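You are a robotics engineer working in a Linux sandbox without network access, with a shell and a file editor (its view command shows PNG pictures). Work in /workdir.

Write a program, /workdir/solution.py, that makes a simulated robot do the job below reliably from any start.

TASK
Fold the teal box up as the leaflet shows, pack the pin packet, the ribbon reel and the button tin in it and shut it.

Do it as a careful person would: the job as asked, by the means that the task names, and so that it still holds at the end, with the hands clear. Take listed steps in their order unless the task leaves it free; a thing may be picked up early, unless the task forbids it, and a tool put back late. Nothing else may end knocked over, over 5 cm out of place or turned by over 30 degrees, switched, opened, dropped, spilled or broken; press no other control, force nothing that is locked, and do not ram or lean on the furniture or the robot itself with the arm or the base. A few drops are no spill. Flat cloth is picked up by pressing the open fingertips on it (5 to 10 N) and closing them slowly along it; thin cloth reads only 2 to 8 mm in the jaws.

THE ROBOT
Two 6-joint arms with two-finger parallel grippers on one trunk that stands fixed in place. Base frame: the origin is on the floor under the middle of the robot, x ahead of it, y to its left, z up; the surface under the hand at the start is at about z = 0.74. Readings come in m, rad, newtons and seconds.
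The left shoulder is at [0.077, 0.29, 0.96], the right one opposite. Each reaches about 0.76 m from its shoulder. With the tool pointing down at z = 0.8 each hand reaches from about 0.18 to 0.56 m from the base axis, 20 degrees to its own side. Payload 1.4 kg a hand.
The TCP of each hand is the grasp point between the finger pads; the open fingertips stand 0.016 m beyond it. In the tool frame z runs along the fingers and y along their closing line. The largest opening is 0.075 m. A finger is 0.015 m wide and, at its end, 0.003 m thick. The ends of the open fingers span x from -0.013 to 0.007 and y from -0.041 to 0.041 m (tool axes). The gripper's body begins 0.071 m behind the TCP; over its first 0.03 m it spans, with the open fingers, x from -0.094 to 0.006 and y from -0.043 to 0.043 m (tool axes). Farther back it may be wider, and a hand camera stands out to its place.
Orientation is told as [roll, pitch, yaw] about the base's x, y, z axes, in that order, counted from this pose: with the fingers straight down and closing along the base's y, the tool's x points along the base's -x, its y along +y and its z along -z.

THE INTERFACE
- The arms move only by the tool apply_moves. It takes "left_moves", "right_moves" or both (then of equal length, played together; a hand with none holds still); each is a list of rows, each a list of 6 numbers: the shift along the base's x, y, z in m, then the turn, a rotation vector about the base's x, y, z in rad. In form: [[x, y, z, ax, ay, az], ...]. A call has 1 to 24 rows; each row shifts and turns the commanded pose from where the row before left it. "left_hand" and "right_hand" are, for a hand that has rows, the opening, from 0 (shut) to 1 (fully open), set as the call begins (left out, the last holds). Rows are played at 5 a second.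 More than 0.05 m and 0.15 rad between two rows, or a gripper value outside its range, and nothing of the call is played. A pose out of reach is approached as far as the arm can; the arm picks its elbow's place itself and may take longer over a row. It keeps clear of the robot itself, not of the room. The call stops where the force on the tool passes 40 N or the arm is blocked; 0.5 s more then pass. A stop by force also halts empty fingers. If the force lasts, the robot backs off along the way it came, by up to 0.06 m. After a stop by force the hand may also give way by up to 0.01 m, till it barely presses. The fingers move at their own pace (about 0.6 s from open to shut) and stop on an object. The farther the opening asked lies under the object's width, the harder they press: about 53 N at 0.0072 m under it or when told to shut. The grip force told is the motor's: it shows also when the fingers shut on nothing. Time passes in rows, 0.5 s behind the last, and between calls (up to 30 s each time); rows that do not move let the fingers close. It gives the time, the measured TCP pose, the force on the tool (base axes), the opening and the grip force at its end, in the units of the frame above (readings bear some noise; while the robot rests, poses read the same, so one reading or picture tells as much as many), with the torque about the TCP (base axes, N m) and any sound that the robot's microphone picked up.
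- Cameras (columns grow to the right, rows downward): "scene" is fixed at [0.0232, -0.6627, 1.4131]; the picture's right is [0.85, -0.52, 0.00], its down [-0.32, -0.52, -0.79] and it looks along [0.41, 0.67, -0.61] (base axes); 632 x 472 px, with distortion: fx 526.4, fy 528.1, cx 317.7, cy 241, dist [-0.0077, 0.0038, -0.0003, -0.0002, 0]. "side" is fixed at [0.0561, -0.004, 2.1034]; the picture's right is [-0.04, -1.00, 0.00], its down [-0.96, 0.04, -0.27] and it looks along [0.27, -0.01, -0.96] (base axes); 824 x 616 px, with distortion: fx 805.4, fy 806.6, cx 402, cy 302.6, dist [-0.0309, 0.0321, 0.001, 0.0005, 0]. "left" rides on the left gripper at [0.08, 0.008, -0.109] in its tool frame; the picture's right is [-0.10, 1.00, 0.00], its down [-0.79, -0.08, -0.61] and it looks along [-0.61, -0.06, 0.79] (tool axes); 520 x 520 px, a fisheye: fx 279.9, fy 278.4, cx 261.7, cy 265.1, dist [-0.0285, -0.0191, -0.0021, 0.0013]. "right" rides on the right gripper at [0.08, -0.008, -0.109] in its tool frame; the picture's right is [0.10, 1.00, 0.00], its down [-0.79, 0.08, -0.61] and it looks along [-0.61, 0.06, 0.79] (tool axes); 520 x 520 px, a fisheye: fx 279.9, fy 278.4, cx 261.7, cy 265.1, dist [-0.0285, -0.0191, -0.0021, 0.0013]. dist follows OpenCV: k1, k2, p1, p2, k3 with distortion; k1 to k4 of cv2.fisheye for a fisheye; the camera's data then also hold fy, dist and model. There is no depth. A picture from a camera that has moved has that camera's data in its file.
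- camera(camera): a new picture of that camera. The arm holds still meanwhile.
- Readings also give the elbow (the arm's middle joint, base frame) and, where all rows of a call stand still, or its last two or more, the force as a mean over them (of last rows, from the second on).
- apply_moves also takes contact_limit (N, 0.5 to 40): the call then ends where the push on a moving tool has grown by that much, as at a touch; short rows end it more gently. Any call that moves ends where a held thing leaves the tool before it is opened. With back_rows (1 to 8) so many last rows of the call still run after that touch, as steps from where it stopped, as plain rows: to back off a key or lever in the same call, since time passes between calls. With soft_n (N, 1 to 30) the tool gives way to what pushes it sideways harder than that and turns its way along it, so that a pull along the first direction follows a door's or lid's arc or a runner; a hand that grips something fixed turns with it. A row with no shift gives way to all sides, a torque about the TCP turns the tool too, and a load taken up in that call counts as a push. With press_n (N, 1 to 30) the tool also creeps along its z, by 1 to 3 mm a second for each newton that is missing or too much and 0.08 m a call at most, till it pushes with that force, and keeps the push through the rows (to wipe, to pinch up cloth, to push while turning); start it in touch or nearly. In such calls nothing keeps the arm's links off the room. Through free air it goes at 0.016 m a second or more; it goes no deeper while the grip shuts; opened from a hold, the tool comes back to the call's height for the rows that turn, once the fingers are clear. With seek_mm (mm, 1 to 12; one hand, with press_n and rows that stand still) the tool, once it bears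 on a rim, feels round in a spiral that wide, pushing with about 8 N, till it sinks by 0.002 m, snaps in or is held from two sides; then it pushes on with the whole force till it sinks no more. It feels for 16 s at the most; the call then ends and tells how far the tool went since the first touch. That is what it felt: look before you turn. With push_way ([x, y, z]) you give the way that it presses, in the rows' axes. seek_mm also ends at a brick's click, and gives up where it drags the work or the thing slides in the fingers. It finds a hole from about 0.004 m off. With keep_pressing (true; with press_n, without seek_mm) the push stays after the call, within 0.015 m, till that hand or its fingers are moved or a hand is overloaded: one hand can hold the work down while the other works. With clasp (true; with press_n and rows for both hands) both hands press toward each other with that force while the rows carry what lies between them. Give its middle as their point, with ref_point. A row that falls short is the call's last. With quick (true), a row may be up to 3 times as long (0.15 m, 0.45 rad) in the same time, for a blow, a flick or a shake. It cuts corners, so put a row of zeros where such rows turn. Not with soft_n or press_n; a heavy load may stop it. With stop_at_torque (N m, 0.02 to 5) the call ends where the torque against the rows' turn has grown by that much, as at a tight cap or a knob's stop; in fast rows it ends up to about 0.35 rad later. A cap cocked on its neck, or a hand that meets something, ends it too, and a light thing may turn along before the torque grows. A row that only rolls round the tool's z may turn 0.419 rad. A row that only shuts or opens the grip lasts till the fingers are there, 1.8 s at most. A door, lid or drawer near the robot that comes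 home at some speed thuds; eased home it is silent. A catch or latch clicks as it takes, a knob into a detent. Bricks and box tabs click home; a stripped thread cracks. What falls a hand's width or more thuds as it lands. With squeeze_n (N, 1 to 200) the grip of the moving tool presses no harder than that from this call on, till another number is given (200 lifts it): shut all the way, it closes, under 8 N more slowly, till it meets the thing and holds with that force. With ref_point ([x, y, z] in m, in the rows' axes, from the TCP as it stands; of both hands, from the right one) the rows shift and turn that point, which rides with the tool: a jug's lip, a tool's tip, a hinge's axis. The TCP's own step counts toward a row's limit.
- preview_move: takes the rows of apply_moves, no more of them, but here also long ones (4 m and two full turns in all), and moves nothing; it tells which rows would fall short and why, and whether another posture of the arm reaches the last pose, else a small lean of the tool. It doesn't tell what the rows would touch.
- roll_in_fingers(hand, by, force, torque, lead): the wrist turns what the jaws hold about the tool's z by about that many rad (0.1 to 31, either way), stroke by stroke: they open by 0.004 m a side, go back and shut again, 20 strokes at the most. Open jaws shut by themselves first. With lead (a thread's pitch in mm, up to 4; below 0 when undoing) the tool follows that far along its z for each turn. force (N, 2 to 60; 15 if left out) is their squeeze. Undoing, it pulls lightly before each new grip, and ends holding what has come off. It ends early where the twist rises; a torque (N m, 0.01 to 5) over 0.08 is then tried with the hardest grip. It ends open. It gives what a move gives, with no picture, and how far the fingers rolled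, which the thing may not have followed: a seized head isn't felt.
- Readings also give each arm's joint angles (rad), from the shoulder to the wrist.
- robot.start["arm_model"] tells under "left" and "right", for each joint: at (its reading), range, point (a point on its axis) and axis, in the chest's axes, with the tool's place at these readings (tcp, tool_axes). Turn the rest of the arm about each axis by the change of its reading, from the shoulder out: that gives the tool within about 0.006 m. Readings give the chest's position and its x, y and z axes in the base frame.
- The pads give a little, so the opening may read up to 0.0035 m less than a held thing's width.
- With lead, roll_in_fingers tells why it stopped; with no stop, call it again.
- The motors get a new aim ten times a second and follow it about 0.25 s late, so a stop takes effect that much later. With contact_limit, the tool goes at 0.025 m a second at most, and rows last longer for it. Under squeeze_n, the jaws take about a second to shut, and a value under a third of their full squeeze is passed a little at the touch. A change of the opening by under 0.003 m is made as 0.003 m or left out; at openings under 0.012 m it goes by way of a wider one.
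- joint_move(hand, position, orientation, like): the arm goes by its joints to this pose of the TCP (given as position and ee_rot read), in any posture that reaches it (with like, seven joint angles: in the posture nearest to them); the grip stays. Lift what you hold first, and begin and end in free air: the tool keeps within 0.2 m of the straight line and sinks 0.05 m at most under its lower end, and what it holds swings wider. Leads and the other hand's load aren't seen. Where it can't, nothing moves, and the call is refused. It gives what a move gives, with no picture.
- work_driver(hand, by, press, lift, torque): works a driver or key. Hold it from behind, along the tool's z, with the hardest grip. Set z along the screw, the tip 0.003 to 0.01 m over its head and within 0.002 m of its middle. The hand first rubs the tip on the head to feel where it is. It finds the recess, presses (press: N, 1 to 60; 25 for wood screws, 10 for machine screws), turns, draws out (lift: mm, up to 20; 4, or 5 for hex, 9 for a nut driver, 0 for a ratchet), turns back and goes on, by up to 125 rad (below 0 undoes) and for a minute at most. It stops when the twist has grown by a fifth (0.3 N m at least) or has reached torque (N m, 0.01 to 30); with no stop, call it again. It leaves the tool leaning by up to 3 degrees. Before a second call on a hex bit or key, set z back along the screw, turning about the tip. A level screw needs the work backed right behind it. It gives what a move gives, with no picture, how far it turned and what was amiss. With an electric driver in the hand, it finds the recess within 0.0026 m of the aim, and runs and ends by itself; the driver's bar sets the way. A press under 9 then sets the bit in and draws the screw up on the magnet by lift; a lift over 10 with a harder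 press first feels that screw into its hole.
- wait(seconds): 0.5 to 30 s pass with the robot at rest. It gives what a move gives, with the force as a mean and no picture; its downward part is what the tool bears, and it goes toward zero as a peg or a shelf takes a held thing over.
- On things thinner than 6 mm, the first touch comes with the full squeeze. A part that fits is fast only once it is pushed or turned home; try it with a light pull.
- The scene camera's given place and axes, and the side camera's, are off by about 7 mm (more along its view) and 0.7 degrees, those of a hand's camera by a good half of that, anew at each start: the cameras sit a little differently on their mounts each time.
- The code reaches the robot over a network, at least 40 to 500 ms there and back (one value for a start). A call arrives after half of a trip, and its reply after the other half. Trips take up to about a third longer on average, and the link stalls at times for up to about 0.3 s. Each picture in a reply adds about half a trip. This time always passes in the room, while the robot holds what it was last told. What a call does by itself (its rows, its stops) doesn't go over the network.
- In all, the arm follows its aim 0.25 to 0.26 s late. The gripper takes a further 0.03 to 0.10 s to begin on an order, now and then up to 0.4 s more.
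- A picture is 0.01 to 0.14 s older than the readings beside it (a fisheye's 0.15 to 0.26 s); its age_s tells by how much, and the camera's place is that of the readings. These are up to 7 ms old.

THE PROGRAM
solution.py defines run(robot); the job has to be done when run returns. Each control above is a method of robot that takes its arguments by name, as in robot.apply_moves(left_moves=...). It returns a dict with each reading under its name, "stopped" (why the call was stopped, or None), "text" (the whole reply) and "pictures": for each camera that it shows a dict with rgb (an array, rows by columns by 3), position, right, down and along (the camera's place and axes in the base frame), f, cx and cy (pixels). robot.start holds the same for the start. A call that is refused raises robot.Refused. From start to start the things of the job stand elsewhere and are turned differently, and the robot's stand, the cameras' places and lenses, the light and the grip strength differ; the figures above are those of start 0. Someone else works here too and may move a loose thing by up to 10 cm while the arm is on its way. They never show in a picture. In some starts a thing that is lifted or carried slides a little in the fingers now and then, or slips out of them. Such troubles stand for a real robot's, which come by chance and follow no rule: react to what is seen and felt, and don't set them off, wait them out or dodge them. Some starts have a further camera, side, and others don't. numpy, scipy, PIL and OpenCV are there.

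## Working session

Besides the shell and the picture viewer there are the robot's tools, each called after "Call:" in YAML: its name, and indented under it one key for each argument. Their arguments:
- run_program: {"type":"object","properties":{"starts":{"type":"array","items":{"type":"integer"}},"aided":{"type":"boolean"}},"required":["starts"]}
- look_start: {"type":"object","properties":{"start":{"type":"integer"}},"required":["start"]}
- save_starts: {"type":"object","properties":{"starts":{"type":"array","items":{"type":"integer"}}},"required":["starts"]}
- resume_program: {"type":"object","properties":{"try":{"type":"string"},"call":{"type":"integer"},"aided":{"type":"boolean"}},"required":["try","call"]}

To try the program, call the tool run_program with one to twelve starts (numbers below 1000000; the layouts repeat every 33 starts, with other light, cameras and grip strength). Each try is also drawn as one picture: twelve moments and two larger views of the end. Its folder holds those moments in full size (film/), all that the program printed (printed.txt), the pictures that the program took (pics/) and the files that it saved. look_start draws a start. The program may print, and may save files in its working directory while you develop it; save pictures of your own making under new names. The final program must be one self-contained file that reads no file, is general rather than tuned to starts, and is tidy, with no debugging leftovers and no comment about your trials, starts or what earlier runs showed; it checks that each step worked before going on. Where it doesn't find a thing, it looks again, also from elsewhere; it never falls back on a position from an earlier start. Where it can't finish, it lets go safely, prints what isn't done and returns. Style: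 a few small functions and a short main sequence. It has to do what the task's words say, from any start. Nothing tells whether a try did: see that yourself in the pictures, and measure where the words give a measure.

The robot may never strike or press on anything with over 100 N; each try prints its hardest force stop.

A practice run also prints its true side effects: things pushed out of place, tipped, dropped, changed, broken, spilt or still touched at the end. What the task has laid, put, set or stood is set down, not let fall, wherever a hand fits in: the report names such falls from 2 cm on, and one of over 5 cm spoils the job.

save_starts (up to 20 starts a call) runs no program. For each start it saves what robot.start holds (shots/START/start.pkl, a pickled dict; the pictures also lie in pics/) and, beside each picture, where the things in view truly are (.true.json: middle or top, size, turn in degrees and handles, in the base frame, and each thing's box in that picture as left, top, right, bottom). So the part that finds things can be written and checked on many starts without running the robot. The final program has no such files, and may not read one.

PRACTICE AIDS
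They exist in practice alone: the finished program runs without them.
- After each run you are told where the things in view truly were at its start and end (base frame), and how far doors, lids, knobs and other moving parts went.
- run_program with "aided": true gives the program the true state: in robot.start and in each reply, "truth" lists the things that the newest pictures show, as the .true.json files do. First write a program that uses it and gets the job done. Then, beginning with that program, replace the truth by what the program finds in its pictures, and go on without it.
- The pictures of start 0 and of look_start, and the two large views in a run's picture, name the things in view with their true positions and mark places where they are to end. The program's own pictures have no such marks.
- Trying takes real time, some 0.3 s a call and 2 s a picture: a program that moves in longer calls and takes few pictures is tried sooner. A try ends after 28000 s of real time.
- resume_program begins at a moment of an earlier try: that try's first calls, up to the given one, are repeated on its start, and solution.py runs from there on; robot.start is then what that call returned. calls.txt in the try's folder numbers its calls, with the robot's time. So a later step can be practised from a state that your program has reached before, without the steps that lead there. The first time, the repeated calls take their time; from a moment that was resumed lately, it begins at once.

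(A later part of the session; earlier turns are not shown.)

```bash
cd /workdir; cat src/h_fold.py; cat dev/harness.py dev/lg.sh dev/lib.py
```

```text
# ---------------------------------------------------------------- moving and holding the box

SIDES = ("left side", "right side")
FOLDING, PACKING = (380, -350, -17), (400, -165, -180)     # the box's places for the two halves of the job
TURNING = np.array([435.0, -295.0, 0])                     # where its middle is while it is turned round


def survey(job):
    """Find the box and the goods, and learn the arms' errors on the way."""
    job.lookout("left", 0)
    job.find_box("right")
    job.lookout("right", 1)
    job.look("right")
    job.park("right")
    find_goods(job)
    job.park("left")


def find_goods(job):
    arm, scores = job.arms["left"], dict.fromkeys(SIZES, 0.6)
    for index in range(len(LOOKOUTS["left"])):
        job.lookout("left", index)
        job.look("left")
        for name in SIZES:
            score, place = see_thing(name, job.picture, arm.where() @ arm.mount, np.array([470, 100, TABLE + 16]), 300)
            if score > scores[name]:
                scores[name], job.goods[name] = score, place
        if index and len(job.goods) == len(SIZES):
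            return
    raise Trouble("not all the goods are to be seen")


def clear_of_tray(job, place):
    """A place for the box, swung round the right arm's base till it keeps off the tray."""
    base, goods = job.arms["right"].base, np.array([thing[:2, 3] for thing in job.goods.values()])
    for angle in range(0, -16, -1):
        box = job.box.moved(np.r_[carry(about(base, spin(Z, angle)), np.r_[place[:2], 0])[:2], place[2] + angle])
        points = np.concatenate([carry(frame, BORDERS[name][0]) for name, frame in box.panels().items()])
        if np.linalg.norm(points[:, None, :2] - goods, axis=-1).min() > 110:
            break
    return box


def way_to(box, goal):
    """Boxes along the way to a goal; a wide turn is made where there is room for it."""
    ends = [np.r_[carry(end.frame(), MIDDLE)[:2], end.place[2]] for end in (box, goal)]
    if abs(ends[1][2] - ends[0][2]) > 30:
        spot = np.array([TURNING[0], min(TURNING[1], ends[1][1])])
        ends[1:1] = [np.r_[spot, ends[0][2] + share * (ends[1][2] - ends[0][2])] for share in (0.15, 0.8)]
    marks = [mark for a, b in zip(ends, ends[1:])
             for mark in np.linspace(a, b, 2 + int(np.abs((b - a) / [20, 20, 7]).max()))[1:]]
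    return [box] + [centred(box, mark, mark[2]) for mark in marks]


def wall_grip(box, name, along, flip):
    if name == "front":
        return box.frame() @ hand_at(np.array([along, -73.2, 22]), -Z, Y * flip)
    wall = box.bent({name: np.clip(box.angles[name], 80, 96)}).panels()[name]
    return wall @ hand_at(np.array([along, 22, 0]), -Y, Z * flip)


def drag(job, goal):
    """Take the box by a wall and bring it as far toward a goal as that grip allows."""
    def reachable(*grip):
        tools = []
        for box in way_to(job.box, goal):
            tool = wall_grip(box, *grip)
            if job.room("right", [tool, raised(tool, 50)]) < 0.04:
                break
            tools.append(tool)
        return tools

    walls = [name for name in ("front", *SIDES) if job.box.angles[name] > 60]
    grip = max(((name, along, flip) for along in (0, -25, 25) for name in walls for flip in (1, -1)),
               key=lambda grip: len(reachable(*grip)))
    if len(reachable(*grip)) < 2:
        raise Trouble("the box is out of reach")
    job.hover("right", raised(wall_grip(job.box, *grip), 50), gap=OPEN)
    tools, boxes = reachable(*grip) or [wall_grip(job.box, *grip)], way_to(job.box, goal)
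    job.move("right", tools[0], gap=45, speed=12)
    if not 1 < job.grip("right", 0) < 14:
        raise Trouble("the wall is not between the fingers")
    job.move("right", *[raised(tool, 3) for tool in tools], tools[-1], speed=25, rest=1)
    job.box = boxes[len(tools) - 1]
    job.grip("right", 45)
    job.move("right", raised(tools[-1], 55), gap=OPEN, rest=1, free=True)


def bring(job, place):
    goal = clear_of_tray(job, place)
    if distance(job.box.frame(), goal.frame()) > 22:
        job.park("left")
    if not job.repeat(lambda: drag(job, goal), lambda: distance(job.box.frame(), goal.frame()) < 22, 6):
        raise Trouble("the box could not be brought into reach")


def hold_down(job, spot, gap=OPEN):
    """Press the left hand's two fingertips on a spot, given in the box's frame, and leave them there."""
    arm, corner = job.arms["left"], np.array([6, 0, 16.0])
    goods = np.array([np.r_[thing[:3, 3] - 25 * Z, 45] for thing in job.goods.values()])

    def tool(lean, twist):
        point = carry(job.box.frame(), spot)
        return leaning(point, arm.base - point, lean, corner, twist)

    def step():
        square = (heading(job.box.frame()[:3, 1]) - heading(arm.base - carry(job.box.frame(), spot)) + 90) % 180 - 90
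        options = [(lean, np.clip(square, -most, most)) for lean in (45, 41, 37) for most in (50, 40, 30, 20, 10, 0)]
        option = job.choose("left", [option for option in options if arm.room([tool(*option)], goods) > 0] or options,
                            lambda *option: [tool(*option), raised(tool(*option), 65)])
        job.hover("left", raised(tool(*option), 65), gap=OPEN)
        job.move("left", tool(*option), pushing(tool(*option), -11.5 * Z, corner), gap=gap, speed=12, rest=1)
        if abs(carry(arm.where(), corner)[2] - TABLE - spot[2]) > 9:
            raise Trouble("the left hand has met something")
        job.seen_from = "left"

    if not job.repeat(step, lambda: arm.load[2] < -10 and job.seen_from == "left", 4, "left"):
        raise Trouble("the box could not be held down")


# ---------------------------------------------------------------- creasing

ROLL = 31.0


def clamp(line, flip, inside, gap, roll, height=0.0, down=0.0, outer=0.0):
    """An upright hand astride a crease. Its pin finger stands so far inside, and roll lifts the outer finger.

    The hand presses down with down (N), of which the outer fingertip takes outer.
    """
    rotation, pin = spin(X, roll) @ np.c_[np.cross(Y * flip, -Z), Y * flip, -Z], TIP - flip * (gap + 2.7) / 2 * Y
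    tool = line @ pose(np.array([0, -inside - 1.35, height + CARD / 2]) - rotation @ pin, rotation)
    return pushing(tool, -down * Z, pin, -line[:3, 0] * outer * gap * cos(roll))


def free_edge(box, name):
    """How far from its crease, and at what angle, the edge lies by which a panel is lifted."""
    panel, point = {"rim": ("inner", (0, 39.9, 0)), "front": ("inner", (0, 0, -CARD / 2))}.get(
        name, (name, (0, OUTLINES[name][:, 1].max(), 0)))
    _, out, up = carry(inverse(box.hinge(name)) @ box.panels()[panel], point)
    return np.hypot(out, up), heading((out, up))


def lifting_way(width, inside, angle, limit):
    """Rows of (panel's angle, roll, gap) in which the outer pad keeps its hold on the rising edge."""
    above_tip, way = max(0, width * sin(angle) - 1), []
    for now in np.arange(angle, limit):
        edge = np.array([inside + width * cos(now) + 1.35 * sin(now), width * sin(now) - 1.35 * cos(now) - 1.35])
        roll = heading(edge) - np.degrees(np.arcsin(min(1, above_tip / np.linalg.norm(edge))))
        if roll > ROLL or now > 86 + roll:
            break
        row = np.array([now, roll, np.sqrt(max(edge @ edge - above_tip ** 2, 1))])
        if len(way) > 1 and np.abs((row - way[-2])[1:] / [4, 2.2]).max() < 1:
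            way.pop()
        way.append(row)
    return way


def level(job, line, flip, stop):
    """Stand both fingertips down and take from the readings what the arm's error is there."""
    arm = job.arms["right"]
    for _ in range(3):
        job.move("right", stop, speed=14, rest=1)
        tool = inverse(line) @ arm.where()
        tip, skew = carry(tool, TIP), -2.06 - np.degrees(np.arcsin(tool[2, 1] * flip))
        if abs(skew) > 8 or abs(tip[2]) > 9:
            raise Trouble("the fingertips have not come down as they should")
        arm.error = arm.solve(line @ pose(-tip[2] * Z) @ about(tip, spin(X, skew)) @ tool)[0] - arm.joints
        if abs(skew) < 1.5 and abs(tip[2]) < 3:
            return


def clamp_options(name):
    if name in ("rim", "front"):
        return [(-16 * flip, flip) for flip in (1, -1)]
    middle = {"left wing": 10, "right wing": -10}.get(name, 0)
    return [(middle + shift, flip) for shift in ((0, -20, 20, -40, 40) if name in SIDES else (0, -15, 15))
            for flip in (1, -1)]


def clamp_route(box, name, along, flip):
    line = box.hinge(name) @ pose(along * X)
    return [clamp(line, flip, 25, OPEN, -2, 60), clamp(line, flip, 25, OPEN, 0), clamp(line, flip, 35, 60, ROLL)]


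def stroke(job, name, peak, hold):
    """Pin the card inside a crease with one finger and lift the panel with the other; past upright, press it over."""
    arm = job.arms["right"]
    along, flip = job.choose("right", clamp_options(name), lambda *option: clamp_route(job.box, name, *option))
    job.hover("right", clamp_route(job.box, name, along, flip)[0][0], gap=OPEN)
    line, (width, angle) = job.box.hinge(name) @ pose(along * X), free_edge(job.box, name)
    edge, low = width * cos(angle), angle < 25
    inside = min(46 if name == "rim" else 50, (73.6 if low else 69) - edge)

    def at(gap, roll, height=0.0, out=0.0, **forces):
        return clamp(line, flip, inside - out, gap, roll, height, **forces)

    job.guesses = ([{"rim": 0.42 * total, "inner": 0.58 * total} for total in range(0, 135, 4)] if name == "rim"
                   else [{name: guess} for guess in range(0, 128, 4)])
    job.move("right", at(OPEN, -2, 45, 8 * low), at(OPEN, -2, 8, 8 * low), speed=20, gap=OPEN)
    if low:
        level(job, line, flip, at(OPEN, -2, 0, 8, down=17, outer=8.5))
        job.move("right", at(OPEN, -5, 4, 8, down=2, outer=2), at(OPEN, -5, 4, -10, down=2, outer=2),
                 at(OPEN, -2, 0, -6, down=28, outer=2.5 if angle < 12 else 11), speed=12)
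    else:
        job.move("right", at(OPEN, -2), at(OPEN, -2, down=27, outer=3), speed=12)
    floor = lifting_way(width, inside, angle, peak)[-1][2] - 1 if low or peak < 90 else inside + 4
    gap = job.grip("right", floor, 18, rest=2 if low else 6)
    pin = carry(inverse(line) @ arm.where(), TIP - flip * (gap + 2.7) / 2 * Y)
    line = line @ pose((pin[1] + inside + 1.35) * Y)
    if gap > inside + edge - 9:
        way = lifting_way(width, gap - edge, angle, peak)
    else:
        way = [(90, roll, gap) for roll in np.linspace(0, ROLL if peak > 90 else 5, 8)]
    job.play("right", [at(gap, roll, down=27, outer=-6 * cos(now) * min(1, (now - angle) / 25)) for now, roll, gap in way],
             floor, rest=1)
    roll = way[-1][1]
    if peak > 90 and not low and arm.gap < inside + 8:
        lever = inside * sin(ROLL) + 1
        tips = [np.array([inside + lever * cos(now) + 1.35 * sin(now), lever * sin(now) - 1.35 * cos(now) - 1.35])
                for now in np.linspace(90 + ROLL, peak, 4)]
        job.move("right", *[at(np.linalg.norm(tip), heading(tip), down=27, outer=outer)
                            for tip, outer in zip(tips, (4, 12, 15, 15))], gap=np.linalg.norm(tips[-1]), speed=12, rest=2)
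        job.wait(hold)
        job.move("right", at(arm.gap, ROLL, down=14), speed=25)
        roll = ROLL
    job.move("right", at(0.7 * arm.gap + 0.3 * OPEN, 0.9 * roll, down=12), at(OPEN, 0.6 * roll, down=10),
             at(OPEN, 5, 0, 3, down=6), at(OPEN, 5, 0, 3), gap=OPEN, squeeze_n=200, speed=25)
    job.move("right", at(OPEN, -2, 60, inside - 25), speed=20, rest=1, free=True)


def crease_up(job, name, enough, peak=175, hold=8):
    """Crease a panel, stroke by stroke, till it stands by itself at enough degrees."""
    def angle():
        return job.box.angles[name] + (job.box.angles["inner"] if name == "rim" else 0)

    if not job.repeat(lambda: stroke(job, name, peak, hold), lambda: angle() >= enough, 10) and angle() < enough - 10:
        raise Trouble(f"the {name} does not stay folded")


def fold_sides(job):
    """Raise one side where the blank lies, take the blank by it to the right hand, and raise the other."""
    def ease(name):
        return max(job.room("right", clamp_route(job.box, name, *option)) for option in clamp_options(name))

    first, second = sorted(SIDES, key=ease, reverse=True)
    crease_up(job, first, 70)
    bring(job, FOLDING)
    hold_down(job, (10, 276, 3))
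    crease_up(job, second, 89)
    crease_up(job, first, 89)


# ---------------------------------------------------------------- ears and front wall

def ear_grip(box, name, angle, flip, twist=0.0):
    """The hand that pinches an ear from above, twisting it inward with twist (N mm)."""
    side = PANELS[name][0]
    ear = box.bent({side: 89, name: angle}).panels()[name]
    down = -np.sign(ear[2, 0])
    return pushing(ear @ hand_at(np.array([3 * down, 42, 0]), X * down, Z * flip), np.zeros(3), torque=twist * ear[:3, 0])


def bend_ear(job, name):
    start = job.box.angles[name]

    def arc(first, last, flip, twist=0.0):
        return [ear_grip(job.box, name, angle, flip, twist) for angle in np.linspace(first, last, 9)]

    top, flip = job.choose("right", [(top, flip) for top in (155, 150, 145, 135) for flip in (1, -1)],
                           lambda top, flip: arc(start, top, flip))
    job.hover("right", raised(ear_grip(job.box, name, start, flip)[0], 55), gap=OPEN)
    start, job.guesses = job.box.angles[name], [{name: guess} for guess in range(0, 124, 4)]
    tool = ear_grip(job.box, name, start, flip)[0]
    job.move("right", raised(tool, 40), tool, gap=32, speed=12)
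    if not 1 < job.grip("right", 0) < 5:
        raise Trouble("the ear is not between the fingers")
    job.move("right", *arc(start, top, flip, 230), speed=25, rest=1)
    job.wait(12)
    job.move("right", *arc(top, 0.59 * top, flip, 20), speed=25)
    job.grip("right", 25)
    job.move("right", raised(job.arms["right"].goal(), 35))
    job.move("right", raised(job.arms["right"].goal(), 22), gap=OPEN, rest=1, free=True)


def fold_ears(job):
    for name, enough in (("right back ear", 76), ("left back ear", 76), ("right front ear", 84), ("left front ear", 84)):
        if not job.repeat(lambda: bend_ear(job, name), lambda: job.box.angles[name] >= enough, 3):
            if job.box.angles[name] < enough - 10:
                raise Trouble(f"the {name} does not stay folded")


def astride(box, flip, y, z, lean, gap, inward=0.0, down=0.0, twist=0.0):
    """A hand astride the front wall, with its inner fingertip at y, z of the box and leaning out to the front."""
    rotation, frame = spin(X, lean), box.frame()
    tool = frame @ hand_at(np.array([0, y, z]), rotation @ -Z, rotation @ Y * flip, TIP + flip * gap / 2 * Y)
    return pushing(tool, inward * frame[:3, 1] - down * Z, TIP - flip * gap / 2 * Y, -twist * frame[:3, 0])


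def rolling_way(box, flip):
    _, y, z = carry(inverse(box.frame()) @ box.panels()["inner"], [0, 28, -CARD / 2])
    return [astride(box, flip, *row) for row in [
        (y - 9, z + 3, 26, 46), (-88, 55, 26, 46, 2, 1), (-64, 43, 17, 46, 3, 4, 120), (-54, 38, 12, 34, 4, 4, 120),
        (-46, 33, 7, 34, 5, 5, 170), (-43, 27, 3, 34, 5, 6, 200), (-53, 23, 2, 24, 3, 7, 150), (-67, 22, 0, 11, 2, 6)]]


def roll_front(job):
    """Roll the inner wall over the ears with one finger, then pinch both walls and wipe down till the tabs click."""
    flip, = job.choose("right", [(1,), (-1,)], lambda flip: rolling_way(job.box, flip))
    job.hover("right", raised(rolling_way(job.box, flip)[0][0], 40), gap=OPEN, over=80)
    way = rolling_way(job.box, flip)
    job.guesses = [{"front": 90, "rim": 86, "inner": 94}] + [
        {"front": front, "rim": 0.42 * total, "inner": 0.58 * total} for front in range(20, 95, 6) for total in range(60, 150, 8)]
    job.move("right", way[0], gap=46, speed=12)
    job.move("right", *way[1:3], speed=10)
    job.move("right", *way[3:6], gap=34, speed=10)
    job.move("right", way[6], gap=24, speed=8)
    job.move("right", way[7], gap=0, squeeze_n=12, speed=4, rest=3)
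    job.move("right", astride(job.box, flip, -67, 9, 0, 11, 2, 26), speed=8, rest=1)
    job.move("right", astride(job.box, flip, -58, 12, 0, 30), gap=30, squeeze_n=200, speed=25)
    job.move("right", astride(job.box, flip, -36, 14, 0, OPEN), gap=OPEN)
    job.move("right", astride(job.box, flip, -36, 90, 0, OPEN), rest=1, free=True)


def fold_front(job):
    crease_up(job, "rim", 72, hold=3)
    crease_up(job, "front", 27, peak=88)
    if not job.repeat(lambda: roll_front(job), lambda: job.box.angles["rim"] + job.box.angles["inner"] > 160, 1):
        raise Trouble("the front wall's tabs do not catch")
from lib import *
import lib,time,traceback
T0=[0]
def log(*a):
    with open('log.txt','a') as f: print(*a,file=f)
def tr(job):
    pl,a,_=truth(job.reply);return f'{pl[:3] if pl is not None else "-"} {fmt(a)}'
class Spy2(Spy):
    def __getattr__(s,k):
        f=getattr(s.r,k)
        def g(**a):
            out=f(**a);s.n+=1;s.last=out
            for l in out['text'].split('\n'):
                if k!='camera' and not re.match(r'(t|left_[\w ]+|right_[\w ]+|chest \w+|truth|taken): ',l) and 'joints allow' not in l:
                    key=re.sub(r'[-\d.]+','',l)
                    if key not in s.seen or 'heard' in l or 'short' in l: log(f'[{s.n}]',l[:200])
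                    s.seen.add(key)
            return out
        return g
_look,_play=Job.look,Rig.play
def look_(job,hand,*a,**k):
    before=(job.box,list(job.guesses),job.bias.copy(),job.doubt.copy());ok=_look(job,hand,*a,**k);arm=job.arms[hand];pl,an,_=truth(job.robot.last)
    d='-' if pl is None else (job.box.place-pl[:3]+180)%360-180
    bad=' '.join(f'{SH[n]}{job.box.angles[n]:.0f}/{an[n]:.0f}' for n in an if abs(an[n]-job.box.angles[n])>3.5)
    log(f'L{job.robot.n} t{job.reply["t"]:.0f} {hand[0]} s{job.score:.2f} {job.box.place.round()} d{d} {fmt(job.box.angles)}',('| '+bad) if bad else '')
    pickle.dump((hand,before,arm.joints,arm.mount,arm.error,job.box,pl,an),open(f'look{job.robot.n}.pkl','wb'))
    return ok
def play_(job,hand,path,*a,**k):
    try: _play(job,hand,path,*a,**k)
    finally:
        arm=job.arms[hand];B=inverse(job.box.frame());fr=sys._getframe(1)
        while fr.f_code.co_name in('move','grip','play_'): fr=fr.f_back
        if fr.f_code.co_name not in('travel','settle'): log(f'  m{job.robot.n} {fr.f_code.co_name} {hand[0]} tip{carry(B@arm.where(),TIP).round()} off{(carry(B@arm.where(),TIP)-carry(B@arm.goal(),TIP)).round()} g{arm.gap:.0f} f{(B[:3,:3]@arm.force).round()} {tr(job)}')
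import sys
Job.look=look_;Rig.play=play_;Job.note=lambda job,t:log('  TROUBLE',t)
def stage(job,tag):
    pickle.dump(({a:b for a,b in job.__dict__.items() if a not in('robot','reply','picture')},job.robot.n),open(f'{tag}.pkl','wb'));log(f'mark {tag}: call {job.robot.n} t{job.reply["t"]:.0f}')
def begin(robot,run=None,tag=None,s='*'):
    job=Job(Spy2(robot))
    if run:
        d,job.robot.n=pickle.load(open(sorted(glob.glob(f'/workdir/runs/{run:03d}_start{s}/{tag}.pkl'))[0],'rb'));job.__dict__.update(d);job.seen_from=None
    lib.RIGS.append(job);return job
def go(job,*steps):
    try:
        for f in steps: f(job);stage(job,f.__name__)
    except Exception as e:
        log('FAILED',traceback.format_exc() if not isinstance(e,Trouble) else e);print('FAILED',repr(e))
    print(f't{job.reply["t"]:.0f}',fmt(job.box.angles))
#!/bin/bash
# lg.sh RUN START [grep pattern]
cut -c1-${W:-190} /workdir/runs/$1_start$2/log.txt | grep -a "${3:-.}" | sed 's/\. /  /g; s/\.\]/]/g; s/\[ */[/g; s/  */ /g; s/ \]/]/g'
import glob,os
exec(compile(''.join(open(f).read() for f in sorted(glob.glob('/workdir/src/[a-x]_*.py'))),'lib','exec'))
import json,pickle
np.set_printoptions(precision=1,suppress=True,linewidth=220)
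POSE={s:np.array([1000*p[0],1000*p[1],np.degrees(p[2])]) for s,p in pickle.load(open('/workdir/dev/pose.pkl','rb')).items()}
def load(f):
    c=json.load(open(f.replace('.png','.json')));c['rgb']=cv2.imread(f)[...,::-1];return c
def start(s): return pickle.load(open(f'/workdir/shots/{s}/start.pkl','rb'))
def overlay(box,view,camera,k=2):
    im=cv2.resize(view.rgb[...,::-1],None,fx=k,fy=k,interpolation=cv2.INTER_CUBIC)
    _,_,px,n=box_edges(box,view,camera);cl=teal_ends(view,px,n,1.5)[1]
    for p,c in zip(px,cl): cv2.circle(im,tuple(int(round((v+.5)*k-.5)) for v in p),1,(0,0,255) if c else (0,255,255),-1)
    return im
NAMES={'inner wall':'inner','wall top':'rim','front wall':'front','back wall':'back','left lid wing':'left wing','right lid wing':'right wing','lid flap':'flap'}
def truth(reply):
    T=reply.get('truth') or []
    T=T['things'] if isinstance(T,dict) else T
    a={};pl=None;oth={}
    for t in T:
        n=t['name']
        if n=='teal box': pl=np.array([1000*t['centre'][0],1000*t['centre'][1],t['yaw'],1000*t['centre'][2],t['tilt']])
        elif 'now' in t: n=n[9:];a[NAMES.get(n,n)]=t['now'];oth[NAMES.get(n,n)]=t
        else: oth[n]=t
    return pl,a,oth
SH={'front':'F','rim':'Rim','inner':'In','back':'B','lid':'Lid','flap':'Fl','left side':'LS','right side':'RS','left front ear':'LF','right front ear':'RF','left back ear':'LB','right back ear':'RB','left wing':'LW','right wing':'RW'}
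def fmt(a): return ' '.join(f'{SH[n]}{a[n]:.0f}' for n in HINGES if n in a and abs(a[n])>1.5)
def tell(rig,tag,h=None,F=None):
    pl,a,_=truth(rig.reply);s=f'{tag}: t{rig.reply["t"]:.0f} {pl} {fmt(a)}'
    if h:
        arm=rig.arms[h];F=np.eye(4) if F is None else F
        s+=f' | tip {carry(inverse(F)@arm.where(),[0,0,16])} f {F[:3,:3].T@arm.force} gap {arm.gap:.1f}'
    print(s)
def hand(F,point,z,y,at=(0,0,16)):
    z=unit(z);y=unit(np.asarray(y,float)-z*(z@y));R=np.c_[np.cross(y,z),y,z]
    return F@pose(np.asarray(point,float)-R@at,R)
def calib(rig,h,box,hinges={}):
    arm=rig.arms[h];v=View(rig.picture(h));q=arm.joints+arm.error
    b,x,n,d=fit_box(box,v,lambda x:arm.forward(q+x)@arm.mount,[0.04]*6 if not arm.error.any() else [0.008]*6,[0.01]*3,hinges)
    w=arm.where();arm.error=arm.error+x;print('calib',h,n,1000*arm.error,carry(arm.where(),[0,0,16])-carry(w,[0,0,16]))
    return b
def save(rig,name='state.pkl',**k):
    pickle.dump((rig.arms,k),open(name,'wb'))
def tbox(rig,box,guess={},place=None):
    pl,a,_=truth(rig.reply);return Box(pl[:3] if pl is not None else box.place if place is None else place,{**box.angles,**guess,**a})
RIGS=[]
def look(rig,h): rig.picture(h)
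def best(arm,f):
    "flip with the easier wrist"
    c=[]
    for sg in (1,-1):
        q,m=arm.solve(f(sg),np.r_[arm.joints[:3],0,0,0] if 0 else arm.joints);c.append((m>1,abs(q[5]),sg))
    return min(c)[2]
def pinch(P,p,psi,sg):
    a=np.array([np.sin(np.radians(psi)),np.cos(np.radians(psi)),0])
    return hand(P,[p[0],p[1],0],-a,Z*sg)
import re
class Spy:
    "numbers the calls, prints odd replies"
    def __init__(s,robot,n=0): s.r=robot;s.n=n;s.start=robot.start;s.Refused=robot.Refused;s.seen=set()
    def __getattr__(s,k):
        f=getattr(s.r,k)
        def g(**a):
            out=f(**a);s.n+=1;s.last=out
            for l in out['text'].split('\n'):
                if not re.match(r'(t|left_[\w ]+|right_[\w ]+|chest \w+|truth|taken): ',l) and k!='camera':
                    key=re.sub(r'[-\d.]+','',l)
                    if 'joints allow' in l: continue
                    if key not in s.seen or 'short' in l or 'measured' in l: print(f'[{s.n}]',l[:330])
                    s.seen.add(key)
            return out
        return g
def mark(rig,tag,**k):
    n=rig.robot.n;d={a:b for a,b in rig.__dict__.items() if a not in('robot','reply')}
    pickle.dump((d,k,n),open(f'{tag}.pkl','wb'));print(f'mark {tag}: call {n}')
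def again(robot,run,tag):
    d,k,n=pickle.load(open(sorted(glob.glob(f'/workdir/runs/{run:03d}_*/{tag}.pkl'))[0],'rb'))
    rig=Rig.__new__(Rig);rig.__dict__.update(d);rig.robot=Spy(robot,n);RIGS.append(rig);return rig,k

def zof(rig,n):
    t=truth(rig.reply)[2].get(n);return None if t is None else round(1000*t['centre'][2]-741.5,1)
```

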